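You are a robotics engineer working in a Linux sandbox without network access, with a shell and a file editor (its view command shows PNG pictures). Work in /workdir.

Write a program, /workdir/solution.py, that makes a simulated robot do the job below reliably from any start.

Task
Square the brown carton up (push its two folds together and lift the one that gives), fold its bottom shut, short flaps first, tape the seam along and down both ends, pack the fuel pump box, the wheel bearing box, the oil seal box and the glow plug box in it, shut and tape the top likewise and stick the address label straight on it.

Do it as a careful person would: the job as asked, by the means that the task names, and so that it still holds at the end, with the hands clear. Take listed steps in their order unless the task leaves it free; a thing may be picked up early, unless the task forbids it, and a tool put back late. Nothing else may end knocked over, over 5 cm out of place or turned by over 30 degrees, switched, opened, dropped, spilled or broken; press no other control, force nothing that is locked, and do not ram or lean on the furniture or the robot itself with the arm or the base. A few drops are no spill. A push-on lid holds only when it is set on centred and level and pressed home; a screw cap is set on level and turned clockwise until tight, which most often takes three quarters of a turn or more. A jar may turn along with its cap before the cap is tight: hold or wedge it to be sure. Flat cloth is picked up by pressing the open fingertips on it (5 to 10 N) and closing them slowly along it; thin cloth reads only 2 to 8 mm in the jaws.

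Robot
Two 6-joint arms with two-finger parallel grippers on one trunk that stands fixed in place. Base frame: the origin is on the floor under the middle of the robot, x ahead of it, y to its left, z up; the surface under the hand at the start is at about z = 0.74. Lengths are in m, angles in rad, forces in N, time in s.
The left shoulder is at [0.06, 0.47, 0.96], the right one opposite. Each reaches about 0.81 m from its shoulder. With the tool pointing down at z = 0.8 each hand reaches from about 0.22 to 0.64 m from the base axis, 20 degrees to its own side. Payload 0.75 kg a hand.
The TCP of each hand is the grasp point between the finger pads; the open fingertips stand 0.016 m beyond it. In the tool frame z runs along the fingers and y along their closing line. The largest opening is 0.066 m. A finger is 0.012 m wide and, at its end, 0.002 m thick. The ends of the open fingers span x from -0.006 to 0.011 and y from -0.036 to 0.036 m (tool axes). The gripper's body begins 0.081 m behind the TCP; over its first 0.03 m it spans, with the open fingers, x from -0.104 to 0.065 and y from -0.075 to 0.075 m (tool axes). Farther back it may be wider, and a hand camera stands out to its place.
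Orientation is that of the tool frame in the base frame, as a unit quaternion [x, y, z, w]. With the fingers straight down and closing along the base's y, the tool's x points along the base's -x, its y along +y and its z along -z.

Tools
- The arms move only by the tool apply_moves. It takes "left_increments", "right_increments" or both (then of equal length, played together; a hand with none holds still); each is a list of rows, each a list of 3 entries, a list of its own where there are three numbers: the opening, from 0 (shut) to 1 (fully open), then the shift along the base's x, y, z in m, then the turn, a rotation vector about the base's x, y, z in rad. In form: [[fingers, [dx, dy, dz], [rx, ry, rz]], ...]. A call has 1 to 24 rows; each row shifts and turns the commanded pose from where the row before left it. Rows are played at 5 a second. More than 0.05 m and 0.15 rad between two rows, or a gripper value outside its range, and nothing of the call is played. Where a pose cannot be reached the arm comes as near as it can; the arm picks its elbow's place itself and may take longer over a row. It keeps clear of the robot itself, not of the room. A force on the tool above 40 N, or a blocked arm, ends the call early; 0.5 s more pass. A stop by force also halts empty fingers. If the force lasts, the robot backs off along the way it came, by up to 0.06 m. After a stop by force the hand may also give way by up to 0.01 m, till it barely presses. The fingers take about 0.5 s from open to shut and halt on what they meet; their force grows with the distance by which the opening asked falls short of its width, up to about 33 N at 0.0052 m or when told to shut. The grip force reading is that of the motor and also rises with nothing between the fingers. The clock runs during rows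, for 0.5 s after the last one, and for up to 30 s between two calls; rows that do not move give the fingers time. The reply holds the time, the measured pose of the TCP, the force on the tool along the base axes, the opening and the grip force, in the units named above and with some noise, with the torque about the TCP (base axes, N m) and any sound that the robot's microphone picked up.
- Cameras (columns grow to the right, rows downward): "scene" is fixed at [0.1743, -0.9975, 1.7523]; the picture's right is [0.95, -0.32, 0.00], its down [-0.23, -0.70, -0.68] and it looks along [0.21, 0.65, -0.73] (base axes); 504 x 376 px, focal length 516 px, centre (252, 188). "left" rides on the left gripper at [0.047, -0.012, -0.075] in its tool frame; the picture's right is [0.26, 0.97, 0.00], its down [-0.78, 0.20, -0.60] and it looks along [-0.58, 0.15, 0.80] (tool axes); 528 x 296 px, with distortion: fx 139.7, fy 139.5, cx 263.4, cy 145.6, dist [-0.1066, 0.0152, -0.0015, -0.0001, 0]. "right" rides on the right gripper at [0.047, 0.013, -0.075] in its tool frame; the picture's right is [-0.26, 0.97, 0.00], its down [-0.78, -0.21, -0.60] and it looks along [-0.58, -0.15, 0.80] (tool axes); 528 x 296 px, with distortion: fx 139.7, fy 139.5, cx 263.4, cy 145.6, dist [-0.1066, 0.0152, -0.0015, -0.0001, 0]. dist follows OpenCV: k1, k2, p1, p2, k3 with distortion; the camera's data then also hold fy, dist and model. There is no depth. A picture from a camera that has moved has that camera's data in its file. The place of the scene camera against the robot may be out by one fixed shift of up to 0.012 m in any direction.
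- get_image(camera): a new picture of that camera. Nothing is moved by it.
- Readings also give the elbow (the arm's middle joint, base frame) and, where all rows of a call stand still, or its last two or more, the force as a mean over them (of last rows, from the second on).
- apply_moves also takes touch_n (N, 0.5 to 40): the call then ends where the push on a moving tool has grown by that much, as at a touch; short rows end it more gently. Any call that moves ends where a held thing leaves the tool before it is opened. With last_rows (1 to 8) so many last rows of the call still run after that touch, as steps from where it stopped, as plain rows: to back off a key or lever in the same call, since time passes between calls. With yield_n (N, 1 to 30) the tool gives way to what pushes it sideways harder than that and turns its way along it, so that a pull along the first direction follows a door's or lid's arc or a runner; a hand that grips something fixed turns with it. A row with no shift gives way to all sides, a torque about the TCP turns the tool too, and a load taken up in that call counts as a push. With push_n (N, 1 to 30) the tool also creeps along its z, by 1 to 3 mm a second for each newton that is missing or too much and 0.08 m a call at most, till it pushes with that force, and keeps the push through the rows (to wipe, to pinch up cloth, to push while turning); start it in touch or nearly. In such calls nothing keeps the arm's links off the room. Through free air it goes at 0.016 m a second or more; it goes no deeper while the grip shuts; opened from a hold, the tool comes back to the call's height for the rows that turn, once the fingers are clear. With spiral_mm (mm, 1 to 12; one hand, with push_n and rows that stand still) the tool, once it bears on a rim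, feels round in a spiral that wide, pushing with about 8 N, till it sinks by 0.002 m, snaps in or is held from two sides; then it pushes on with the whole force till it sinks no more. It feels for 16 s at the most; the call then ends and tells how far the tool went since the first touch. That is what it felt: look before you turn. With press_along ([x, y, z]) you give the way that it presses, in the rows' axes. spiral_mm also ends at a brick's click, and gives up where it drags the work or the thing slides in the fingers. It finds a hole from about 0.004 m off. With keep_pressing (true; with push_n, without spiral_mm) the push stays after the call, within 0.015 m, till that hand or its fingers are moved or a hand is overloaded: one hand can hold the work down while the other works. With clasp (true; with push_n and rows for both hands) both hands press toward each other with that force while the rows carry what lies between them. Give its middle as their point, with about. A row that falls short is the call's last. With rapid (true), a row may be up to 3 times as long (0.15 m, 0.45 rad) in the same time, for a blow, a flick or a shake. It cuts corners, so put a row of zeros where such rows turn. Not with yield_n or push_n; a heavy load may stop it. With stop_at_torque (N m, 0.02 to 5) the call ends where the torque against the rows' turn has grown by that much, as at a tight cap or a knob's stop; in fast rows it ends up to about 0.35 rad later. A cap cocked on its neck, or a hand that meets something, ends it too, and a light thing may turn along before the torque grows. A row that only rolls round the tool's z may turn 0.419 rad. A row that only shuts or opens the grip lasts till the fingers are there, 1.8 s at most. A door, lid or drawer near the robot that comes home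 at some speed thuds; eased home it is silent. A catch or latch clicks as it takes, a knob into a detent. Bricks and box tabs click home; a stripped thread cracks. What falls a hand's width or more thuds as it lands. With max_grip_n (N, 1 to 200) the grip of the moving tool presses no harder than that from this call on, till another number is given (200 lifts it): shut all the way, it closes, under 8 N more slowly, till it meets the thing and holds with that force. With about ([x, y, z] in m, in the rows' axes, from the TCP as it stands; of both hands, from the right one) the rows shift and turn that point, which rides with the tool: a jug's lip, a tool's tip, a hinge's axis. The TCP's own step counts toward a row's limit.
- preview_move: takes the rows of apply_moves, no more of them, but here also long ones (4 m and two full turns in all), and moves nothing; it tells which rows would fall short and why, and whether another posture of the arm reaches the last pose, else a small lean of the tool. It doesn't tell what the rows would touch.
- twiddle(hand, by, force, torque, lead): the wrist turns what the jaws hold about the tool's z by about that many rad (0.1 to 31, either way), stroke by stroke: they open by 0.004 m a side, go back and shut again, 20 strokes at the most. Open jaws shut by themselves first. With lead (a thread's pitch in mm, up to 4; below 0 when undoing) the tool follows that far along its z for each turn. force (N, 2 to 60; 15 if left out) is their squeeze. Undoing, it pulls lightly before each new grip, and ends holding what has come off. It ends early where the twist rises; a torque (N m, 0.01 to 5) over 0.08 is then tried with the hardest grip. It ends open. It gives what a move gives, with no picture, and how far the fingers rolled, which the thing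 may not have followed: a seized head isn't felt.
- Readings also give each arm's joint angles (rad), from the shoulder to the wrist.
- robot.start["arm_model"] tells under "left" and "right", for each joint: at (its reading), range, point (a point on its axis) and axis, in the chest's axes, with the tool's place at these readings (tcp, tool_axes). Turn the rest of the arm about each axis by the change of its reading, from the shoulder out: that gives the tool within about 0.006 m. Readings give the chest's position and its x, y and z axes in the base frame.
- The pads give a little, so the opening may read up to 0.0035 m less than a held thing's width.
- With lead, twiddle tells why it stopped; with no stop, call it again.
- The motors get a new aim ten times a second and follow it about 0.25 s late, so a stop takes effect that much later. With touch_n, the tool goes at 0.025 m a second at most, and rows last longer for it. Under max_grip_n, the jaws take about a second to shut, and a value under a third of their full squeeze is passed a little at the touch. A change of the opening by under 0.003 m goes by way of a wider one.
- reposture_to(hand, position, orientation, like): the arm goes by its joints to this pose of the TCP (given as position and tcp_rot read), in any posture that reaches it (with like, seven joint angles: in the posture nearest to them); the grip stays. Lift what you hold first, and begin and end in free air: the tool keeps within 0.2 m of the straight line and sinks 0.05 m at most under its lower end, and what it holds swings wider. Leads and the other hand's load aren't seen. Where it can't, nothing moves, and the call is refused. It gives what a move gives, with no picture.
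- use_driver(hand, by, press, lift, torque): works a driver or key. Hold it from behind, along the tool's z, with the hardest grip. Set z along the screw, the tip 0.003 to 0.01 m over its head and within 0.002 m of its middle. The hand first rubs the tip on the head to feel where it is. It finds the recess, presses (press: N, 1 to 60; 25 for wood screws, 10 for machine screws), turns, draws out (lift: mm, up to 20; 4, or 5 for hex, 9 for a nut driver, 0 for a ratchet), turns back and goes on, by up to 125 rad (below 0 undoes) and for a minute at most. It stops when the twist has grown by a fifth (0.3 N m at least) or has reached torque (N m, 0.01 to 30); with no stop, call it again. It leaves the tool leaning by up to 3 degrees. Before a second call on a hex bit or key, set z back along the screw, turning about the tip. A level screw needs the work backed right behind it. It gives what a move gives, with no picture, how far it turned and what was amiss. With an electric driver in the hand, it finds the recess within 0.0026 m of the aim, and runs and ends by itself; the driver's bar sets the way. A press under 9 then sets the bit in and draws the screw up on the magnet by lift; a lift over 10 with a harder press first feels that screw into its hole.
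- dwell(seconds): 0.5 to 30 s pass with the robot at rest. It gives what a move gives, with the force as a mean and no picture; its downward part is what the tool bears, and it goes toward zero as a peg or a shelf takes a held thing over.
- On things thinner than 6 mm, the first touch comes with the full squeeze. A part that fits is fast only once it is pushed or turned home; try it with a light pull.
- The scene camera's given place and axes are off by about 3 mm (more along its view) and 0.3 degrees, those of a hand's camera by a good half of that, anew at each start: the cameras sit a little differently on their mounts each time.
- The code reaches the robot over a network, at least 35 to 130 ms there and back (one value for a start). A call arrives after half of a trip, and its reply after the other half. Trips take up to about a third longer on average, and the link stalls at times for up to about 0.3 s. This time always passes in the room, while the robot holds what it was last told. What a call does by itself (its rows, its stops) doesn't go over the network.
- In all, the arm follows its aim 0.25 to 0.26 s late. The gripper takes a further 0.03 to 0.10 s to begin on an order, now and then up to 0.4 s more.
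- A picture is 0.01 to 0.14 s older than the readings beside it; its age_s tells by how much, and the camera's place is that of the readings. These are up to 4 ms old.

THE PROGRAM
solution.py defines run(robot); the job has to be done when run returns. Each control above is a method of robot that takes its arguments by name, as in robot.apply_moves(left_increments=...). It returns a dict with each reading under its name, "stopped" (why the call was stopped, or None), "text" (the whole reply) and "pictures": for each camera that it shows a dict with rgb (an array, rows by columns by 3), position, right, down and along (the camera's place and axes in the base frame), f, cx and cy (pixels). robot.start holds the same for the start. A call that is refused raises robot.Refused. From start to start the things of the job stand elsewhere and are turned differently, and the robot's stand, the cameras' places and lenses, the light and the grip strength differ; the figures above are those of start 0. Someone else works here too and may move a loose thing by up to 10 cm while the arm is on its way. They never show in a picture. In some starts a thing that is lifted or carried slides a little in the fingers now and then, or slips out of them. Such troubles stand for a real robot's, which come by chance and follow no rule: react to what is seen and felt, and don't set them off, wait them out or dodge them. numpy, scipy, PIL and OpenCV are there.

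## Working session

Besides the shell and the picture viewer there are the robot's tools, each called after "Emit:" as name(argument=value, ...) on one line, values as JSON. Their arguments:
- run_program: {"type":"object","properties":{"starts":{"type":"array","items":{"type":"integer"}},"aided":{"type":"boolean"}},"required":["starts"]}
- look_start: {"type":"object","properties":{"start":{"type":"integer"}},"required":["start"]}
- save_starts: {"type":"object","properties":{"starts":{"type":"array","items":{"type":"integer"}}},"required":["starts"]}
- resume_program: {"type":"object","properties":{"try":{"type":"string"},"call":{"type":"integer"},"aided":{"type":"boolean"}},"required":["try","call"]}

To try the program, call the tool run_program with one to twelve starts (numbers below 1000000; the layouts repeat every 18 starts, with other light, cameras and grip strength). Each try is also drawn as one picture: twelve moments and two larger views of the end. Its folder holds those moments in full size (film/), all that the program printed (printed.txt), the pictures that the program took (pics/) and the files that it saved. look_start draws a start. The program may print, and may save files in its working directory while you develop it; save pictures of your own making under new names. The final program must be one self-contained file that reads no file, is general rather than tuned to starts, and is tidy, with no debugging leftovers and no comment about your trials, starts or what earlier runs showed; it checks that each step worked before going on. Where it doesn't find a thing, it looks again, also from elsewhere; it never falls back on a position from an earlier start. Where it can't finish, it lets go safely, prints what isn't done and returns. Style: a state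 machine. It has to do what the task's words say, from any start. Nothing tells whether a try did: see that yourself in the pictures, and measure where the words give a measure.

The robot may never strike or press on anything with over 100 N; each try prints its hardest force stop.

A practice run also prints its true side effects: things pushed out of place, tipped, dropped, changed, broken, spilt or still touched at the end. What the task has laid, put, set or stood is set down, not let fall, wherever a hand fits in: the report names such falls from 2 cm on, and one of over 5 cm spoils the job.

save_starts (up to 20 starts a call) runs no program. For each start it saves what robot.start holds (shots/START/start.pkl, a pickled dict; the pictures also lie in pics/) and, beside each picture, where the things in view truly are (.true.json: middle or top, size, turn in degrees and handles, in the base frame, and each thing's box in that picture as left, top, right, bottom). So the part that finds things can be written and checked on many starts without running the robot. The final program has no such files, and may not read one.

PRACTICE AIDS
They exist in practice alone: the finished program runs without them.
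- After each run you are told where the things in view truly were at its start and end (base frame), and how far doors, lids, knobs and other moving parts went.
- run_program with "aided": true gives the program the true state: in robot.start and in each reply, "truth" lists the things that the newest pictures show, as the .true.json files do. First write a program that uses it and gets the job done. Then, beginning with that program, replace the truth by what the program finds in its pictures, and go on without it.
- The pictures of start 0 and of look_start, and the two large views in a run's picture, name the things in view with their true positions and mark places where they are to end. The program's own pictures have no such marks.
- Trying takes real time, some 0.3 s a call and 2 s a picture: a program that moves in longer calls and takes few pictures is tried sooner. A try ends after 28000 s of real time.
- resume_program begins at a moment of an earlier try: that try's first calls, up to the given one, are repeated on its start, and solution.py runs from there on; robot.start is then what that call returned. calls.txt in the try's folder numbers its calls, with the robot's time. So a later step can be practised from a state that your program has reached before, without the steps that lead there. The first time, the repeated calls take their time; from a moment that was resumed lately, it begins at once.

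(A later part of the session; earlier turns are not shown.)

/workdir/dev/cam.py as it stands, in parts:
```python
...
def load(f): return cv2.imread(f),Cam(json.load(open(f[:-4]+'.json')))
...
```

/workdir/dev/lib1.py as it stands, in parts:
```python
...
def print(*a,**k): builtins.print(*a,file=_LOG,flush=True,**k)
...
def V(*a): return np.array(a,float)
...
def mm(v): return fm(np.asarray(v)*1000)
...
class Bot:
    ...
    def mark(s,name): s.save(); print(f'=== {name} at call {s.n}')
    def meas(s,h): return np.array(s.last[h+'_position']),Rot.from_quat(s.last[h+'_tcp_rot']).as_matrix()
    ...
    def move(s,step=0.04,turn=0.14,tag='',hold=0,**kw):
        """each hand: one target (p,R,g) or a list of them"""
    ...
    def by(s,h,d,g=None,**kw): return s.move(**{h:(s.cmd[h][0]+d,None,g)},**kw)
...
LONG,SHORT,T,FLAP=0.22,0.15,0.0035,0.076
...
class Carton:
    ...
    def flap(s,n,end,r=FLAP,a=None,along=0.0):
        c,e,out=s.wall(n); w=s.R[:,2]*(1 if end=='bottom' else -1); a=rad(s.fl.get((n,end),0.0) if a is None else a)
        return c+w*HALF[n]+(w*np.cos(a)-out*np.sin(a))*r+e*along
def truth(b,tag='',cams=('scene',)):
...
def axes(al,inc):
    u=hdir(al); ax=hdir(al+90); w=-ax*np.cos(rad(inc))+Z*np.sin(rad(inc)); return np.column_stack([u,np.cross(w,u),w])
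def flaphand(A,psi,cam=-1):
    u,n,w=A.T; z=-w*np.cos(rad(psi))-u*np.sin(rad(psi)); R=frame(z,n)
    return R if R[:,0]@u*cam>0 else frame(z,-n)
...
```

View /workdir/v/out.png

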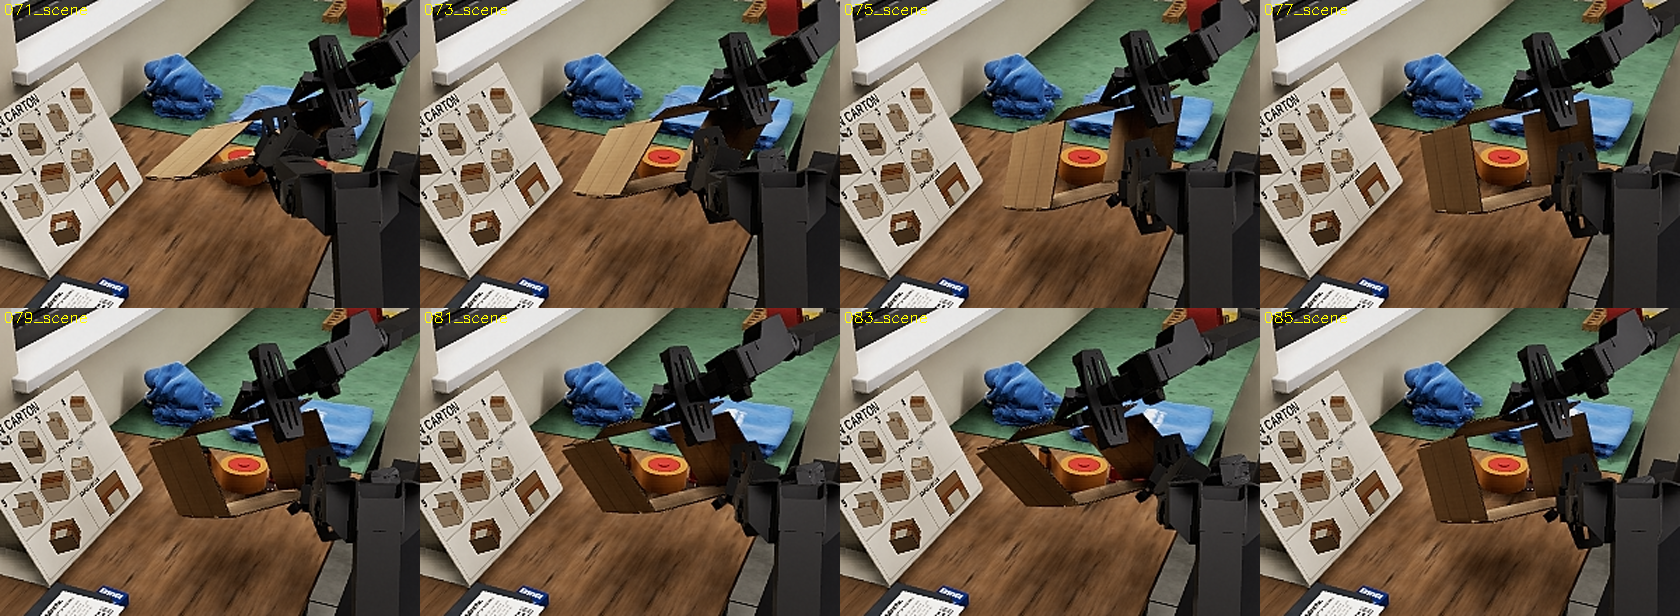

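```bash
cd /workdir; ls; ls dev; cat dev/lib1.py; cat dev/mk.sh dev/show.sh dev/last.sh
```

```text
__pycache__
dev
pics
runs
shots
solution.py
start0
v
cam.py
dry.py
e1.py
e2.py
e3.py
e4.py
e5.py
e6.py
e7.py
e8.py
f1.py
f2.py
f3.py
g1.py
g2.py
kin.py
last.sh
layouts.py
lib0.py
lib1.py
mk.sh
resume.txt
show.sh
tile.py
import time, pickle, cv2, re, glob, builtins, os
from scipy.optimize import least_squares
_LOG=open('log.txt','w')
def print(*a,**k): builtins.print(*a,file=_LOG,flush=True,**k)
DOWN=np.array([[-1.,0,0],[0,1,0],[0,0,-1]]); X,Y,Z=np.eye(3); rad=np.radians; deg=np.degrees
def V(*a): return np.array(a,float)
def rv(R): return Rot.from_matrix(R).as_rotvec()
def mat(v): return Rot.from_rotvec(v).as_matrix()
def unit(v):
    v=np.asarray(v,float); return v/np.linalg.norm(v)
def frame(z,y):
    z=unit(z); y=np.asarray(y,float); y=unit(y-z*(y@z)); return np.column_stack([np.cross(y,z),y,z])
def fm(v,d=0): return '('+','.join(f'{x:.{d}f}' for x in v)+')'
def mm(v): return fm(np.asarray(v)*1000)
def tool(az,tilt,roll=0.0): return Rz(rad(az))@Ry(-rad(tilt))@DOWN@Rz(rad(roll))
def hdir(az): return V(np.cos(rad(az)),np.sin(rad(az)),0)
def tip(p,R): return np.asarray(p,float)-R[:,2]*0.016
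def low(p,R,g=1.0):
    y=R[:,1]*(1 if R[2,1]<0 else -1)
    return np.asarray(p,float)-R[:,2]*0.016-y*0.033*g
def ik_near(side,p,R,q0):
    s=SIGN[side]; w=np.asarray(p)-R[:,2]*HAND-SH[side]
    az=np.arctan2(w[1],w[0]); r=np.hypot(w[0],w[1]); d=np.linalg.norm(w)
    c=(d*d-UP*UP-FORE*FORE)/(2*UP*FORE)
    if abs(c)>1: return None
    b=np.arccos(c); a=np.arctan2(r,w[2])-np.arctan2(FORE*np.sin(b),UP+FORE*np.cos(b))
    q1=a-OFF; q2=b+OFF
    M=(Rz(az)@Ry(q1+q2)).T@R
    best=None
    for sg in (1,-1):
        q4=sg*np.arccos(np.clip(M[2,2],-1,1))
        q3=np.arctan2(sg*M[1,2],sg*M[0,2]); q5=np.arctan2(sg*M[2,1],-sg*M[2,0])
        q=np.array([s*az,q1,q2,s*q3,q4,s*q5]); q=q0+(q-q0+np.pi)%(2*np.pi)-np.pi
        if best is None or np.abs(q-q0).sum()<np.abs(best-q0).sum(): best=q
    return best
def margin(q): return min((q-LIM[:,0]).min(),(LIM[:,1]-q).min(),abs(q[4]),q[2]-OFF)
def follow(side,q,poses):
    """least margin along straight moves through poses, and the last joints"""
    m=9.0; p0,R0=fk(side,q)
    for p1,R1,*_ in poses:
        dr=rv(R1@R0.T); n=int(max(1,np.linalg.norm(p1-p0)/0.02,np.linalg.norm(dr)/0.06))
        for i in range(1,n+1):
            q2=ik_near(side,p0+(p1-p0)*i/n,mat(dr*i/n)@R0,q)
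            if q2 is None: return -1.0,q
            if np.abs(q2-q).max()>0.6: return -2.0,q2
            q=q2; m=min(m,margin(q))
            if m<0: return m,q
        p0,R0=p1,R1
    return m,q
class Bot:
    def __init__(s,robot):
        s.r=robot; s.last=robot.start; s.n=0; s.quiet=False; s.ctx={}
        s.cmd={h:list(s.meas(h)) for h in ('left','right')}
        s.grip={h:min(1.0,s.last[h+'_gripper_width']/0.066) for h in ('left','right')}
        s.hist=[]
        if os.path.exists('/workdir/dev/resume.txt'):
            t,n=open('/workdir/dev/resume.txt').read().split(); s.n=int(n)
            s.hist=[h for h in pickle.load(open(f'/workdir/runs/{t}/states.pkl','rb')) if h[0]<=s.n]
            _,s.cmd,s.grip,s.ctx,s.last=pickle.loads(pickle.dumps(s.hist[-1]))
    def save(s):
        s.hist.append(pickle.loads(pickle.dumps((s.n,s.cmd,s.grip,s.ctx,{k:v for k,v in s.last.items() if k not in('pictures','truth')}))))
        pickle.dump(s.hist,open('states.pkl','wb'))
    def mark(s,name): s.save(); print(f'=== {name} at call {s.n}')
    def meas(s,h): return np.array(s.last[h+'_position']),Rot.from_quat(s.last[h+'_tcp_rot']).as_matrix()
    def q(s,h): return six(s.last[h+'_joint angles'])
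    def F(s,h): return np.array(s.last[h+'_contact_force'])
    def width(s,h): return s.last[h+'_gripper_width']
    def move(s,step=0.04,turn=0.14,tag='',hold=0,**kw):
        """each hand: one target (p,R,g) or a list of them"""
        tg={h:kw.pop(h) for h in ('left','right') if h in kw}
        for h in tg:
            out=[]; cur=[*s.cmd[h],s.grip[h]]
            for t in (tg[h] if isinstance(tg[h],list) else [tg[h]]):
                t=list(t)+[None]*2; cur=[c if v is None else (np.asarray(v,float) if i<2 else v) for i,(c,v) in enumerate(zip(cur,t))]; out.append(cur)
            tg[h]=out
            m,q=follow(h,s.q(h),out)
            if m<0.05: print('   PATH',tag,h,round(m,2),fm(q,2))
        k=max(len(t) for t in tg.values()); rows={h:[] for h in tg}; prev={h:[*s.cmd[h],s.grip[h]] for h in tg}
        for j in range(k):
            nx={h:t[min(j,len(t)-1)] for h,t in tg.items()}
            d={h:(nx[h][0]-prev[h][0],rv(nx[h][1]@prev[h][1].T)) for h in tg}
            n=int(max(max(1,np.ceil(np.linalg.norm(a)/step),np.ceil(np.linalg.norm(b)/turn)) for a,b in d.values()))
            for h in tg: rows[h]+=[[float(prev[h][2]+(nx[h][2]-prev[h][2])*(i+1)/n),(d[h][0]/n).tolist(),(d[h][1]/n).tolist()] for i in range(n)]
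            prev=nx
        for h in tg: rows[h]+=[[float(prev[h][2]),[0,0,0],[0,0,0]]]*hold
        for i in range(0,len(rows[h]),24):
            s.last=s.r.apply_moves(**{h+'_increments':rows[h][i:i+24] for h in tg},**kw)
            s.n+=1; s.notes()
            if s.last['stopped']: break
        for h,t in prev.items():
            s.cmd[h]=[t[0],t[1]]; s.grip[h]=t[2]
            p,R=s.meas(h)
            if not s.quiet: print(f"{tag} #{s.n} {h[0]} {mm(p)} e{mm(p-t[0])} r{fm(deg(rv(R@t[1].T)))} F{fm(s.F(h))} w{s.width(h)*1000:.1f} {s.last['stopped'] or ''}")
            if s.last['stopped'] or any(k.startswith(h+' hand out of reach') for k in s.last): s.cmd[h]=[p,R]
        s.save()
        if any('out of reach' in k for k in s.last): raise RuntimeError('short')
        return s.last
    def by(s,h,d,g=None,**kw): return s.move(**{h:(s.cmd[h][0]+d,None,g)},**kw)
    def notes(s):
        for l in s.last['text'].split('\n'):
            if not re.match(r"(time_s|left_|right_|chest |(left|right) joints allow)",l): print('      NOTE',l[:200])
    def pic(s,c):
        r=s.r.get_image(camera=c); s.n+=1; s.save(); return r
    def goto(s,h,poses,g=None,tag=''):
        """joint move to poses[0] in a posture from which the rest can be followed"""
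        p,R=poses[0][:2]
        c=[(min(follow(h,q,poses[1:])[0],margin(q),0.4)-0.01*np.abs(q-s.q(h)).sum(),q) for q in ik(h,p,R)]
        if not c: print('   NO IK',h,mm(p)); raise RuntimeError('no ik')
        m,q=max(c,key=lambda t:t[0])
        s.last=s.r.reposture_to(hand=h,position=[float(v) for v in p],orientation=Rot.from_matrix(R).as_quat().tolist(),like=np.insert(q,2,0).tolist()); s.n+=1; s.notes()
        s.cmd[h]=[np.asarray(p,float),R]; s.save()
        print(f"{tag} #{s.n} {h[0]} J {mm(s.meas(h)[0])} e{mm(s.meas(h)[0]-p)} q{fm(s.q(h),2)} margin {m:.2f}")
        if g is not None and g!=s.grip[h]: s.move(**{h:(None,None,g)})
    def settle(s,n=4,tol=0.001,tag='',**tg):
        """drive the measured pose to the target"""
        qt,s.quiet=s.quiet,True
        for i in range(n):
            e={h:(t[0]-s.meas(h)[0],rv(t[1]@s.meas(h)[1].T)) for h,t in tg.items()}
            if all(np.abs(a).max()<tol and np.abs(b).max()<0.02 for a,b in e.values()): break
            s.move(**{h:(s.cmd[h][0]+a*0.8,mat(b*0.5)@s.cmd[h][1]) for h,(a,b) in e.items()})
        s.quiet=qt
        for h,t in tg.items(): print(f"{tag} #{s.n} {h[0]} settled {i} off{mm(s.meas(h)[0]-t[0])} r{fm(deg(rv(s.meas(h)[1]@t[1].T)))} F{fm(s.F(h))}")
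    def feel(s,h,d=-Z,step=0.004,lim=6.0,n=20):
        qt,s.quiet=s.quiet,True
        for i in range(n):
            s.by(h,d*step)
            if -s.F(h)@d>lim: break
        s.quiet=qt; print(f'feel #{s.n}',h,mm(s.meas(h)[0]),'e',mm(s.meas(h)[0]-s.cmd[h][0]),fm(s.F(h)))
LONG,SHORT,T,FLAP=0.22,0.15,0.0035,0.076
WALLS=('front','right','back','left'); HALF={'front':0.0505,'back':0.0505,'left':0.047,'right':0.047}
class Carton:
    """o: middle; R: columns u (A to B), n, w (toward the bottom flaps)"""
    def __init__(s,o,R,th,fl=None): s.o,s.R,s.th,s.fl=o,R,th,fl or {}
    def corner(s,k,w=0.0):
        e=V(np.cos(rad(s.th)),np.sin(rad(s.th)),0)*SHORT/2; a=X*LONG/2
        return s.o+s.R@([-a-e,a-e,a+e,-a+e]['ABCD'.index(k) if isinstance(k,str) else k%4]+Z*w)
    def wall(s,n):
        i=WALLS.index(n); P,Q=s.corner(i),s.corner(i+1); e=unit(Q-P); out=np.cross(e,s.R[:,2])
        return (P+Q)/2+out*T/2,e,out
    def flap(s,n,end,r=FLAP,a=None,along=0.0):
        c,e,out=s.wall(n); w=s.R[:,2]*(1 if end=='bottom' else -1); a=rad(s.fl.get((n,end),0.0) if a is None else a)
        return c+w*HALF[n]+(w*np.cos(a)-out*np.sin(a))*r+e*along
def truth(b,tag='',cams=('scene',)):
    d={}
    for c in cams: d.update({t['name']:t for t in b.pic(c).get('truth',[])})
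    b.things=d; old=b.ctx.get('c'); fl=dict(old[3]) if old else {}; th=old[2] if old else 2.0
    parts=[]
    for n,t in d.items():
        w=n.split()
        if n=='brown carton': parts.append(('front',None,t))
        elif n.startswith('brown carton') and 'now' in t:
            if w[3]=='wall': parts.append((w[2],None,t)); th=180-t['now'] if w[2]=='back' else t['now']
            else: parts.append((w[2],w[3],t)); fl[w[2],w[3]]=t['now']
    if not parts: print('   no carton seen'); return Carton(*old) if old else None
    def res(x):
        c=Carton(x[:3],mat(x[3:]),th,fl); r=[]
        for n,end,t in parts:
            r+=list((c.wall(n)[0] if end is None else c.flap(n,end,FLAP/2))-t['centre'])
        return r
    best=min((least_squares(res,np.r_[parts[0][2]['centre'],rv(R0)]) for R0 in ([old[1]] if old else [])+[np.column_stack([-Y,Z,-X]),np.column_stack([-Y,X,Z])]),key=lambda r:r.cost)
    c=Carton(best.x[:3],mat(best.x[3:]),th,fl); b.ctx['c']=(c.o,c.R,th,fl); b.save()
    print(f"   TRUTH {tag} #{b.n} o{mm(c.o)} u{fm(c.R[:,0],2)} az{deg(np.arctan2(c.R[1,0],c.R[0,0])):.0f} w{fm(c.R[:,2],2)} th={th:.1f} "+' '.join(f'{n[0]}{e[0]}={a:.0f}' for (n,e),a in sorted(fl.items()) if abs(a)>0.7)+f' [{len(parts)} {np.abs(best.fun).max()*1000:.0f}]')
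    return c
def axes(al,inc):
    u=hdir(al); ax=hdir(al+90); w=-ax*np.cos(rad(inc))+Z*np.sin(rad(inc)); return np.column_stack([u,np.cross(w,u),w])
def flaphand(A,psi,cam=-1):
    u,n,w=A.T; z=-w*np.cos(rad(psi))-u*np.sin(rad(psi)); R=frame(z,n)
    return R if R[:,0]@u*cam>0 else frame(z,-n)
def azim(v): return deg(np.arctan2(v[1],v[0]))
#!/bin/bash
# mk.sh exp.py [try call]
cd /workdir/dev
(sed '/^if __name__/,$d' kin.py; cat lib1.py; cat $1) > ../solution.py
if [ -n "$2" ]; then echo "$2 $3" > resume.txt; else rm -f resume.txt; fi
python3 -m py_compile ../solution.py
#!/bin/bash
cat $(/workdir/dev/last.sh)/log.txt | cut -c1-${2:-170} | tail -n ${1:-80}; tail -n 4 $(/workdir/dev/last.sh)/printed.txt | cut -c1-200
#!/bin/bash
# prints the newest run folder
ls -d /workdir/runs/* | tail -1
```

```bash
cd /workdir; cat dev/kin.py; cat dev/g1.py; cat dev/g2.py; cat dev/tile.py; cat dev/cam.py
```

```text
import numpy as np
from scipy.spatial.transform import Rotation as Rot
SIGN={'left':-1.0,'right':1.0}
SH={'left':np.array([0.06,0.47,0.96]),'right':np.array([0.06,-0.47,0.96])}
UP=np.hypot(0.3,0.06); OFF=np.arctan2(0.06,0.3); FORE=0.3; HAND=0.2
LIM=np.array([[-3.054,3.054],[-1.815,1.2217],[0.035,3.106],[-3.054,3.054],[-1.8326,2.199],[-3.054,3.054]])
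def Rz(a):
    c,s=np.cos(a),np.sin(a); return np.array([[c,-s,0],[s,c,0],[0,0,1.]])
def Ry(a):
    c,s=np.cos(a),np.sin(a); return np.array([[c,0,s],[0,1.,0],[-s,0,c]])
def Rx(a):
    c,s=np.cos(a),np.sin(a); return np.array([[1.,0,0],[0,c,-s],[0,s,c]])
def six(q):
    q=np.asarray(q,float)
    return q if len(q)==6 else q[[0,1,3,4,5,6]]
def fk(side,q,full=False):
    q=six(q); s=SIGN[side]
    R0=Rz(s*q[0]); e=SH[side]+R0@Ry(q[1]+OFF)@[0,0,UP]
    R1=R0@Ry(q[1]+q[2]); w=e+R1@[0,0,FORE]
    R=R1@Rz(s*q[3])@Ry(q[4])@Rz(s*q[5])
    p=w+R@[0,0,HAND]
    return (p,R,e,w) if full else (p,R)
def ik(side,p,R,margin=0.0):
    s=SIGN[side]; w=np.asarray(p)-R[:,2]*HAND-SH[side]
    az=np.arctan2(w[1],w[0]); r=np.hypot(w[0],w[1]); d=np.linalg.norm(w)
    c=(d*d-UP*UP-FORE*FORE)/(2*UP*FORE)
    if abs(c)>1: return []
    b=np.arccos(c); a=np.arctan2(r,w[2])-np.arctan2(FORE*np.sin(b),UP+FORE*np.cos(b))
    q1=a-OFF; q2=b+OFF
    M=(Rz(az)@Ry(q1+q2)).T@R
    out=[]
    for sg in (1,-1):
        q4=sg*np.arccos(np.clip(M[2,2],-1,1))
        q3=np.arctan2(sg*M[1,2],sg*M[0,2]); q5=np.arctan2(sg*M[2,1],-sg*M[2,0])
        q=np.array([s*az,q1,q2,s*q3,q4,s*q5])
        if np.all(q>=LIM[:,0]+margin) and np.all(q<=LIM[:,1]-margin): out.append(q)
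    return out
if __name__=='__main__':
    import pickle
    for i in range(0,18,3):
        st=pickle.load(open(f'../shots/{i}/start.pkl','rb'))
        for sd in ('left','right'):
            q=st[sd+'_joint angles']; p,R=fk(sd,q)
            print(i,sd,np.round(p-st[sd+'_position'],4),np.round(Rot.from_matrix(R.T@Rot.from_quat(st[sd+'_tcp_rot']).as_matrix()).as_rotvec(),3),np.round(ik(sd,p,R)[0]-six(q),4))
def st_hook(b):
    c=truth(b,'start',('scene','right'))
    E=c.flap('back','bottom',along=0.11-0.045)
    d=V(max(0,0.335-E[0]),0,0)
    if d[0]>0.005:
        R=tool(0,0); p=c.o*[1,1,0]+Z*0.7525
        b.goto('right',[(tip(p+Z*0.1,R),R),(tip(p,R),R)],1.0); b.move(right=(tip(p+Z*0.012,R),)); b.feel('right')
        b.by('right',d*1.1,step=0.01); b.by('right',Z*0.1); c=truth(b,'dragged',('scene','right'))
    ax=-c.R[:,2]; u=c.R[:,0]
    E=c.flap('back','bottom',along=0.11-0.045); E[2]=0.742
    g=0.45; RR=flaphand(axes(azim(u),40),20)
    A=axes(-135,40); P=V(0.31,-0.2,1.07)
    RL=tool(-60,45,0); H=c.wall('left')[0]
    lift=[(E+u*0.04+Z*0.22,RR),(P,flaphand(A,20))]
    b.goto('left',[(tip(H+Z*0.1,RL),RL),(tip(H,RL),RL)],1.0)
    b.goto('right',[(low(E-ax*0.015+Z*0.1,RR,g),RR),(low(E-ax*0.015,RR,g),RR)]+lift,g)
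    b.move(left=(tip(H+Z*0.025,RL),),right=(low(E-ax*0.015+Z*0.015,RR,g),))
    b.settle(right=(low(E-ax*0.015+Z*0.008,RR,g),RR),n=2)
    b.feel('left'); b.by('left',-Z*0.015); b.feel('right',step=0.003,lim=5)
    b.by('right',Z*0.004)
    b.by('right',ax*0.01,step=0.004)
    for i in range(10):
        b.by('right',ax*0.004)
        if -b.F('right')@ax>4.5: break
    b.by('right',ax*0.003+Z*0.017,step=0.004)
    b.by('right',-u*0.02+ax*0.004-Z*0.006,step=0.005)
    b.by('right',u*0.07+ax*0.010-Z*0.003,step=0.006)
    truth(b,'hook',('right',))
    b.by('right',-ax*0.012+Z*0.008,0.0,hold=2); truth(b,'pinch',('right',))
    b.move(left=[(b.cmd['left'][0]+Z*0.1,),(V(0.33,0.14,1.0),)])
    b.move(right=lift,step=0.02,turn=0.08); b.mark('presented')
def st_left(b):
    c=truth(b,'presented',('scene','right'))
    p,R=b.meas('right'); print('right in flap',mm(c.R.T@(p-c.flap('back','bottom',along=0.11))))
    u,n,w=c.R.T; RL=flaphand(c.R,-35); E=c.flap('front','bottom',along=0.165-0.11)
    g=0.3
    b.goto('left',[(E-RL[:,2]*0.10,RL),(E,RL)],g)
    b.move(left=(E-RL[:,2]*0.035,)); b.settle(left=(E-RL[:,2]*0.035,RL)); truth(b,'near',('left','right')); b.mark('near')
    b.by('left',RL[:,2]*0.03,step=0.008); b.settle(left=(E+RL[:,2]*0.0,RL),n=2); truth(b,'in',('left','right'))
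    b.by('left',RL[:,2]*0.012,0.0,hold=2); truth(b,'pinched',('left','scene')); b.mark('pinched')
def run(robot):
    b=Bot(robot); st_hook(b); st_left(b)
def st_open(b):
    c=Carton(*b.ctx['c']); u,n,w=c.R.T; th0=rad(c.th)
    pl,pr=b.cmd['left'][0],b.cmd['right'][0]; rel0=b.meas('right')[0]-b.meas('left')[0]
    def to(th):
        s=0.15*(np.cos(th0)-np.cos(rad(th))); h=0.15*(np.sin(rad(th))-np.sin(th0))
        return (pl+u*s*0.4-n*h*0.8,),(pr-u*s*0.6+n*h*0.2,)
    last=c.th
    for th in (25,45,70,90,105,115,125,90):
        P=[to(t) for t in np.linspace(last,th,int(abs(th-last)/8)+2)[1:]]; last=th
        b.move(left=[p[0] for p in P],right=[p[1] for p in P],step=0.015)
        d=c.R.T@(b.meas('right')[0]-b.meas('left')[0]-rel0)+0.15*V(np.cos(th0),np.sin(th0),0)
        print('   cmd',th,'hands',mm(d),f'{deg(np.arccos(np.clip(d[0]/0.15,-1,1))):.0f}'); truth(b,th)
    b.mark('opened')
def run(robot):
    b=Bot(robot); st_open(b)
#!/usr/bin/env python3
import sys,cv2,numpy as np,os
# tile.py out cols scale files...
out,cols,sc=sys.argv[1],int(sys.argv[2]),float(sys.argv[3])
ims=[]
for f in sys.argv[4:]:
    crop=None
    if '@' in f: f,c=f.split('@'); crop=list(map(int,c.split(',')))
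    im=cv2.imread(f)
    if crop: im=im[crop[1]:crop[3],crop[0]:crop[2]]
    im=cv2.resize(im,None,fx=sc,fy=sc,interpolation=cv2.INTER_CUBIC if sc>1 else cv2.INTER_AREA)
    cv2.putText(im,os.path.basename(f)[:-4],(3,14),0,0.5,(0,255,255),1)
    ims.append(im)
h=max(i.shape[0] for i in ims); w=max(i.shape[1] for i in ims)
rows=(len(ims)+cols-1)//cols
g=np.zeros((rows*h,cols*w,3),np.uint8)
for k,im in enumerate(ims): g[k//cols*h:k//cols*h+im.shape[0],k%cols*w:k%cols*w+im.shape[1]]=im
cv2.imwrite('/workdir/v/'+out+'.png',g)
import numpy as np, cv2, json
class Cam:
    def __init__(s,d):
        s.p=np.array(d['position'],float); s.R=np.column_stack([d['right'],d['down'],d['along']]).astype(float)
        s.K=np.array([[d['f'],0,d['cx']],[0,d.get('fy',d['f']),d['cy']],[0,0,1.]]); s.dist=np.array(d.get('dist',[0]*5),float)
    def proj(s,P):
        P=np.asarray(P,float); c=(P.reshape(-1,3)-s.p)@s.R
        z=np.maximum(c[:,2],1e-4); x=c[:,0]/z; y=c[:,1]/z; r2=x*x+y*y; k1,k2,p1,p2,k3=s.dist
        g=1+k1*r2+k2*r2*r2
        u=x*g+2*p1*x*y+p2*(r2+2*x*x); v=y*g+p1*(r2+2*y*y)+2*p2*x*y
        o=np.stack([u*s.K[0,0]+s.K[0,2],v*s.K[1,1]+s.K[1,2]],1); o[c[:,2]<1e-3]=-1e4
        return o.reshape(P.shape[:-1]+(2,))
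    def ray(s,uv):
        n=cv2.undistortPointsIter(np.asarray(uv,float).reshape(-1,1,2),s.K,s.dist,None,None,(3,50,1e-8)).reshape(-1,2)
        d=np.c_[n,np.ones(len(n))]@s.R.T; return d/np.linalg.norm(d,axis=1)[:,None]
    def onz(s,uv,z):
        d=s.ray(uv); return s.p+d*((z-s.p[2])/d[:,2])[:,None]
def load(f): return cv2.imread(f),Cam(json.load(open(f[:-4]+'.json')))
def topview(im,cam,z,x0,x1,y0,y1,res,grid=0.1):
    xs=np.arange(x1,x0,-res); ys=np.arange(y1,y0,-res)
    X,Y=np.meshgrid(xs,ys,indexing='ij'); uv=cam.proj(np.dstack([X,Y,np.full_like(X,z)])).astype(np.float32)
    o=cv2.remap(im,uv[...,0],uv[...,1],cv2.INTER_CUBIC)
    if grid:
        for x in np.arange(np.ceil(x0/grid)*grid,x1,grid):
            r=int(round((x1-x)/res)); o[r:r+1,::3]=(255,255,0); cv2.putText(o,f'{x:.2f}',(2,r-2),0,0.4,(0,255,255),1)
        for y in np.arange(np.ceil(y0/grid)*grid,y1,grid):
            c=int(round((y1-y)/res)); o[::3,c:c+1]=(255,255,0); cv2.putText(o,f'{y:.2f}',(c+2,12),0,0.4,(0,255,255),1)
    return o
```

View /workdir/start0/pics/000_scene.png

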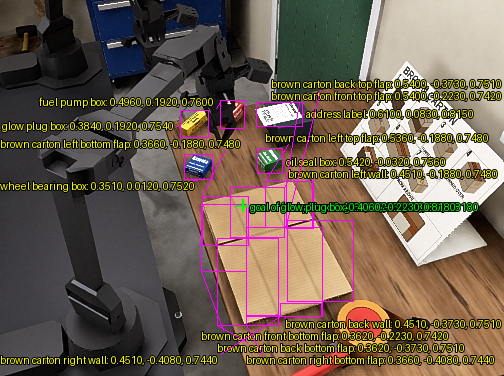

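```bash
cd /workdir; cat runs/029_start1/log.txt | cut -c1-170; ls runs/029_start1 runs/029_start1/pics; python3 - <<E
import json
d=json.load(open('shots/1/pics/000_scene.true.json')) if __import__('os').path.exists('shots/1/pics/000_scene.true.json') else None
import glob
print(glob.glob('shots/1/*'),glob.glob('shots/1/pics/*'))
for t in (d if isinstance(d,list) else d.get('things',d)): print(t)
E
```

```text
 #60 l (328,-156,999) e(5,1,-20) r(2,1,1) F(2,-1,2) w2.4 
 #60 r (320,-207,1068) e(1,-9,-10) r(-1,1,-2) F(0,-6,-5) w2.4 
   cmd 25 hands (133,69,7) 27
   TRUTH 25 #61 o(405,-251,967) u(-0.71,-0.71,0.03) az-135 w(-0.63,0.65,0.44) th=27.6 bb=-12 fb=3 ft=1 lb=-1 lt=-1 [10 0]
 #62 l (308,-153,971) e(7,1,-19) r(2,1,1) F(1,-2,1) w2.4 
 #62 r (334,-193,1075) e(-1,-5,-10) r(-1,1,-1) F(-1,-4,-4) w2.4 
   cmd 45 hands (103,109,10) 46
   TRUTH 45 #63 o(402,-242,956) u(-0.70,-0.71,0.02) az-135 w(-0.63,0.64,0.43) th=46.7 bb=-12 fb=3 ft=1 lb=-1 lt=-1 [10 1]
 #64 l (290,-154,956) e(14,6,-10) r(1,1,2) F(2,1,1) w2.4 
 #64 r (358,-172,1081) e(-2,-5,-9) r(-1,1,-1) F(-2,-5,-1) w2.4 
   cmd 70 hands (57,135,8) 67
   TRUTH 70 #65 o(404,-230,949) u(-0.69,-0.72,0.04) az-134 w(-0.63,0.63,0.46) th=66.6 bb=-11 fb=3 ft=1 lb=-1 lt=-1 [10 1]
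   PATH  left 0.01 (1.21,0.62,1.40,1.73,0.22,-3.03)
 #66 l (271,-164,948) e(12,9,-13) r(1,1,2) F(-1,4,3) w2.4 
 #66 r (381,-148,1081) e(-2,-3,-10) r(-1,1,-1) F(-3,-4,-2) w2.4 
   cmd 90 hands (5,147,8) 88
   TRUTH 90 #67 o(406,-223,945) u(-0.70,-0.72,0.03) az-134 w(-0.62,0.63,0.47) th=87.4 bb=-10 fb=2 ft=1 lb=-1 lt=-1 [10 0]
 #68 l (261,-177,950) e(12,8,-14) r(1,1,2) F(-2,5,3) w2.4 
 #68 r (398,-131,1080) e(-1,-3,-10) r(-1,1,-1) F(-2,-5,-2) w2.4 
   cmd 105 hands (-35,143,9) 104
   TRUTH 105 #69 o(409,-221,946) u(-0.69,-0.72,0.04) az-134 w(-0.63,0.63,0.47) th=102.7 bb=-10 fb=2 ft=1 lb=-1 lt=-1 rt=1 [10 1]
 #70 l (256,-186,956) e(11,8,-15) r(1,1,2) F(-1,5,1) w2.4 
 #70 r (408,-120,1078) e(-1,-2,-10) r(-1,1,-1) F(-2,-6,-2) w2.4 
   cmd 115 hands (-61,135,9) 114
   TRUTH 115 #71 o(412,-220,948) u(-0.69,-0.72,0.04) az-134 w(-0.63,0.63,0.46) th=113.0 bb=-10 fb=2 ft=1 lb=-1 lt=-1 rt=1 [10 1]
 #72 l (254,-197,964) e(11,8,-16) r(1,1,2) F(-2,5,1) w2.4 
 #72 r (417,-110,1075) e(-0,-3,-10) r(-1,1,-1) F(-2,-6,-1) w2.4 
   cmd 125 hands (-83,123,9) 124
   TRUTH 125 #73 o(415,-221,951) u(-0.69,-0.72,0.04) az-134 w(-0.63,0.63,0.46) th=122.8 bb=-10 fb=2 ft=1 lb=-1 lt=-1 rt=1 [10 0]
   PATH  left 0.03 (1.21,0.62,1.40,1.73,0.22,-3.03)
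 #74 l (263,-171,939) e(5,2,-21) r(2,1,1) F(1,-3,0) w2.4 
 #74 r (386,-147,1074) e(3,-2,-17) r(-1,2,-1) F(2,4,-1) w2.4 
   cmd 90 hands (-10,151,6) 94
   TRUTH 90 #75 o(404,-225,936) u(-0.70,-0.71,0.02) az-135 w(-0.62,0.62,0.48) th=94.4 bb=-10 ft=1 lb=-1 lt=-1 rt=1 [10 1]
=== opened at call 75
runs/029_start1:
calls.txt
film
film.png
log.txt
pics
printed.txt
solution.py
states.pkl

runs/029_start1/pics:
069_scene.json
069_scene.png
071_scene.json
071_scene.png
073_scene.json
073_scene.png
075_scene.json
075_scene.png
077_scene.json
077_scene.png
079_scene.json
079_scene.png
081_scene.json
081_scene.png
083_scene.json
083_scene.png
085_scene.json
085_scene.png
['shots/1/start.pkl', 'shots/1/pics'] ['shots/1/pics/000_scene.png', 'shots/1/pics/000_left.json', 'shots/1/pics/000_left.png', 'shots/1/pics/000_scene.json', 'shots/1/pics/000_scene.true.json', 'shots/1/pics/000_right.true.json', 'shots/1/pics/000_right.png', 'shots/1/pics/000_left.true.json', 'shots/1/pics/000_right.json']
{'name': 'brown carton', 'centre': [0.425, -0.127, 0.742], 'size': [0.22, 0.101, 0.004], 'yaw': -90.0, 'tilt': 0, 'foot_top_z': [0.74, 0.743], 'box': [248, 189, 307, 225]}
{'name': 'fuel pump box', 'centre': [0.378, 0.225, 0.76], 'size': [0.085, 0.052, 0.04], 'yaw': -78.0, 'tilt': 0, 'foot_top_z': [0.74, 0.78], 'box': [230, 262, 262, 307]}
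{'name': 'brown carton inside', 'top': [0.38, -0.127, 0.818], 'size': [0.208, 0.138], 'yaw': -90.0}
{'name': 'wheel bearing box', 'centre': [0.574, 0.017, 0.752], 'size': [0.056, 0.056, 0.024], 'yaw': 171.0, 'tilt': 0, 'foot_top_z': [0.74, 0.764], 'box': [199, 197, 223, 216]}
{'name': 'oil seal box', 'centre': [0.428, 0.103, 0.756], 'size': [0.052, 0.052, 0.032], 'yaw': -112.0, 'tilt': 0, 'foot_top_z': [0.74, 0.772], 'box': [231, 229, 263, 259]}
{'name': 'glow plug box', 'centre': [0.301, 0.192, 0.754], 'size': [0.095, 0.028, 0.028], 'yaw': -104.0, 'tilt': 0, 'foot_top_z': [0.74, 0.768], 'box': [268, 266, 304, 306]}
{'name': 'address label', 'centre': [0.56, 0.133, 0.815], 'size': [0.076, 0.114, 0.0], 'yaw': -90.0, 'tilt': 0, 'foot_top_z': [0.814, 0.816], 'box': [158, 202, 218, 233]}
{'name': 'brown carton back wall', 'centre': [0.425, -0.277, 0.751], 'moves': 'turns', 'axis': [-1.0, 0.0, 0.0], 'pivot': [0.425, -0.387, 0.749], 'now': 178.0, 'shut_open': [90.0, 0.0], 'box': [270, 144, 328, 190]}
{'name': 'brown carton back top flap', 'centre': [0.514, -0.277, 0.751], 'handles': [[0.544, -0.277, 0.751]], 'moves': 'turns', 'axis': [0.0, 1.0, 0.0], 'pivot': [0.476, -0.277, 0.751], 'now': 0.0, 'shut_open': [90.0, 0.0], 'box': [245, 140, 295, 181]}
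{'name': 'brown carton back bottom flap', 'centre': [0.336, -0.277, 0.751], 'handles': [[0.306, -0.313, 0.751]], 'moves': 'turns', 'axis': [0.0, -1.0, 0.0], 'pivot': [0.374, -0.277, 0.751], 'now': 0.0, 'shut_open': [90.0, 0.0], 'box': [306, 151, 353, 196]}
{'name': 'brown carton front top flap', 'centre': [0.514, -0.127, 0.742], 'handles': [[0.544, -0.127, 0.742]], 'moves': 'turns', 'axis': [0.0, -1.0, 0.0], 'pivot': [0.476, -0.127, 0.742], 'now': 0.0, 'shut_open': [90.0, 0.0], 'box': [223, 176, 268, 214]}
{'name': 'brown carton left wall', 'centre': [0.425, -0.092, 0.748], 'moves': 'turns', 'axis': [-1.0, 0.0, 0.0], 'pivot': [0.425, -0.167, 0.749], 'now': 2.0, 'shut_open': [90.0, 0.0], 'box': [250, 181, 304, 223]}
{'name': 'brown carton left top flap', 'centre': [0.51, -0.092, 0.748], 'handles': [[0.54, -0.092, 0.748]], 'moves': 'turns', 'axis': [0.0, 1.0, -0.03], 'pivot': [0.472, -0.092, 0.748], 'now': 0.0, 'shut_open': [90.0, 0.0], 'box': [223, 176, 271, 213]}
{'name': 'brown carton front bottom flap', 'centre': [0.336, -0.127, 0.742], 'handles': [[0.306, -0.091, 0.742]], 'moves': 'turns', 'axis': [0.0, 1.0, 0.0], 'pivot': [0.374, -0.127, 0.742], 'now': 0.0, 'shut_open': [90.0, 0.0], 'box': [287, 185, 340, 232]}
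{'name': 'brown carton left bottom flap', 'centre': [0.34, -0.092, 0.748], 'handles': [[0.31, -0.116, 0.749]], 'moves': 'turns', 'axis': [0.0, -1.0, 0.03], 'pivot': [0.378, -0.092, 0.748], 'now': 0.0, 'shut_open': [90.0, 0.0], 'box': [286, 190, 331, 230]}
{'name': 'red tape gun', 'centre': [0.464, -0.543, 0.769], 'size': [0.307, 0.125, 0.058], 'yaw': 10.0, 'tilt': 0, 'foot_top_z': [0.74, 0.798], 'handles': [[0.375, -0.576, 0.769]], 'box': [276, 100, 341, 133]}
```

```bash
cd /workdir; cat > dev/g3.py <<'E'
def run(robot):
    b=Bot(robot)
    RL=b.cmd['left'][1]
    b.move(left=(None,None,0.35),hold=2); truth(b,'released')
    b.by('left',-RL[:,2]*0.08); c=truth(b,'left out',('scene','right'))
    b.move(left=(V(0.30,0.10,1.02),))
    p,R=b.meas('right'); print('right in flap',mm(c.R.T@(p-c.flap('back','bottom',along=0.11))), np.round(c.R.T@R,2))
    Rv=flaphand(axes(-180,90),20)
    b.move(right=(V(0.38,-0.28,1.06),Rv),step=0.02,turn=0.08); c=truth(b,'vertical',('scene','right'))
    p,R=b.meas('right'); print('right in flap',mm(c.R.T@(p-c.flap('back','bottom',along=0.11))), np.round(c.R.T@R,2))
    print([mm(c.flap(n,'top',along=a)) for n in ('front','back') for a in (-.11,.11)])
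    b.mark('vertical')
E
dev/mk.sh g3.py 029_start1 75
```

```text
(no output)
```

Emit:
resume_program(try="029_start1", call=75, aided=true)

```text
start 1: the program crashed; ended at 69 s after 3 calls; force stops 0; side effects: sp carton back bottom is still touched; sp carton front bottom is still touched; picture: runs/030_start1/film.png
truly, at the start (base frame, m): brown carton middle [0.425, -0.127, 0.742], turned -90.0 degrees; fuel pump box middle [0.378, 0.225, 0.76], turned -78.0 degrees; brown carton inside top [0.38, -0.127, 0.818], turned -90.0 degrees; wheel bearing box middle [0.574, 0.017, 0.752], turned 171.0 degrees; oil seal box middle [0.428, 0.103, 0.756], turned -112.0 degrees; glow plug box middle [0.301, 0.192, 0.754], turned -104.0 degrees; address label middle [0.56, 0.133, 0.815], turned -90.0 degrees; brown carton back wall middle [0.425, -0.277, 0.751], turned to 178.0 degrees (shut 90.0, open 0.0); brown carton back top flap middle [0.514, -0.277, 0.751], turned to 0.0 degrees (shut 90.0, open 0.0); brown carton back bottom flap middle [0.336, -0.277, 0.751], turned to 0.0 degrees (shut 90.0, open 0.0); brown carton front top flap middle [0.514, -0.127, 0.742], turned to 0.0 degrees (shut 90.0, open 0.0); brown carton left wall middle [0.425, -0.092, 0.748], turned to 2.0 degrees (shut 90.0, open 0.0); brown carton left top flap middle [0.51, -0.092, 0.748], turned to 0.0 degrees (shut 90.0, open 0.0); brown carton front bottom flap middle [0.336, -0.127, 0.742], turned to 0.0 degrees (shut 90.0, open 0.0); brown carton left bottom flap middle [0.34, -0.092, 0.748], turned to 0.0 degrees (shut 90.0, open 0.0); red tape gun middle [0.464, -0.543, 0.769], turned 10.0 degrees
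truly, at the end (base frame, m): brown carton middle [0.392, -0.163, 0.875], turned -133.0 degrees; fuel pump box middle [0.378, 0.225, 0.76], turned -78.0 degrees; brown carton inside top [0.398, -0.164, 0.963], turned -133.0 degrees; wheel bearing box middle [0.574, 0.02, 0.752], turned 173.0 degrees; oil seal box middle [0.428, 0.103, 0.756], turned -112.0 degrees; glow plug box middle [0.301, 0.192, 0.754], turned -104.0 degrees; address label middle [0.56, 0.133, 0.815], turned -90.0 degrees; brown carton back bottom flap middle [0.381, -0.191, 1.053], turned to -6.0 degrees (shut 90.0, open 0.0); brown carton front bottom flap middle [0.338, -0.111, 0.923], turned to -2.0 degrees (shut 90.0, open 0.0); brown carton right bottom flap middle [0.285, -0.235, 0.989], turned to -0.2 degrees (shut 90.0, open 0.0); brown carton back wall middle [0.432, -0.241, 1.001], turned to 103.6 degrees (shut 90.0, open 0.0); brown carton left bottom flap middle [0.438, -0.07, 0.981], turned to -1.2 degrees (shut 90.0, open 0.0); brown carton right wall middle [0.336, -0.284, 0.942], turned to 76.4 degrees (shut 90.0, open 0.0); brown carton left wall middle [0.488, -0.12, 0.934], turned to 76.4 degrees (shut 90.0, open 0.0); brown carton back top flap middle [0.485, -0.293, 0.952], turned to -0.5 degrees (shut 90.0, open 0.0); brown carton right top flap middle [0.387, -0.333, 0.895], turned to 0.9 degrees (shut 90.0, open 0.0)
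truly, parts that move: brown carton back wall turns from 90 (shut) to 0 (open) degrees: 178 at the start, 57.2 to 178 on the way, 103.6 at the end; brown carton back top flap turns from 90 (shut) to 0 (open) degrees: 0 at the start, -0.5 to 0 on the way, -0.5 at the end; brown carton back bottom flap turns from 90 (shut) to 0 (open) degrees: 0 at the start, -12.3 to 0 on the way, -6 at the end; brown carton front top flap turns from 90 (shut) to 0 (open) degrees: 0 at the start, 0 to 1.2 on the way, 1.2 at the end; brown carton left wall turns from 90 (shut) to 0 (open) degrees: 2 at the start, 2 to 122.8 on the way, 76.4 at the end; brown carton left top flap turns from 90 (shut) to 0 (open) degrees: 0 at the start, -1.1 to 0 on the way, -1.1 at the end; brown carton front bottom flap turns from 90 (shut) to 0 (open) degrees: 0 at the start, -2 to 3.1 on the way, -2 at the end; brown carton left bottom flap turns from 90 (shut) to 0 (open) degrees: 0 at the start, -1.2 to 0 on the way, -1.2 at the end
Traceback (most recent call last):
  File "solution.py", line 211, in run
    b.by('left',-RL[:,2]*0.08); c=truth(b,'left out',('scene','right'))
    ~~~~^^^^^^^^^^^^^^^^^^^^^^
  File "solution.py", line 135, in by
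    def by(s,h,d,g=None,**kw): return s.move(**{h:(s.cmd[h][0]+d,None,g)},**kw)
                                      ~~~~~~^^^^^^^^^^^^^^^^^^^^^^^^^^^^^^^^^^^
  File "solution.py", line 133, in move
    if any('out of reach' in k for k in s.last): raise RuntimeError('short')
                                                 ^^^^^^^^^^^^^^^^^^^^^^^^^^^
RuntimeError: short
```

```bash
cd /workdir; dev/show.sh; L=$(dev/last.sh); python3 dev/tile.py a 3 1 $L/pics/*.png
```

```text
   PATH  left 0.03 (1.21,0.62,1.40,1.73,0.22,-3.03)
 #76 l (262,-170,938) e(4,3,-22) r(2,1,0) F(2,-3,-1) w23.6 
   TRUTH released #77 o(412,-209,938) u(-0.68,-0.73,0.04) az-133 w(-0.61,0.59,0.53) th=79.9 bb=-8 ft=1 lb=-1 lt=-1 rt=1 [10 1]
   PATH  left -0.06 (1.19,0.57,1.50,1.81,0.23,-3.12)
      NOTE left hand out of reach, approached as far as the arm can: row 2 (row 2: joint 6 at its end (1 is at the shoulder); short by 0.018 m and 0.017 rad)
 #78 l (255,-141,954) e(6,-41,-39) r(3,1,-0) F(2,-4,-2) w23.6 
  File "solution.py", line 133, in move
    if any('out of reach' in k for k in s.last): raise RuntimeError('short')
                                                 ^^^^^^^^^^^^^^^^^^^^^^^^^^^
RuntimeError: short
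```

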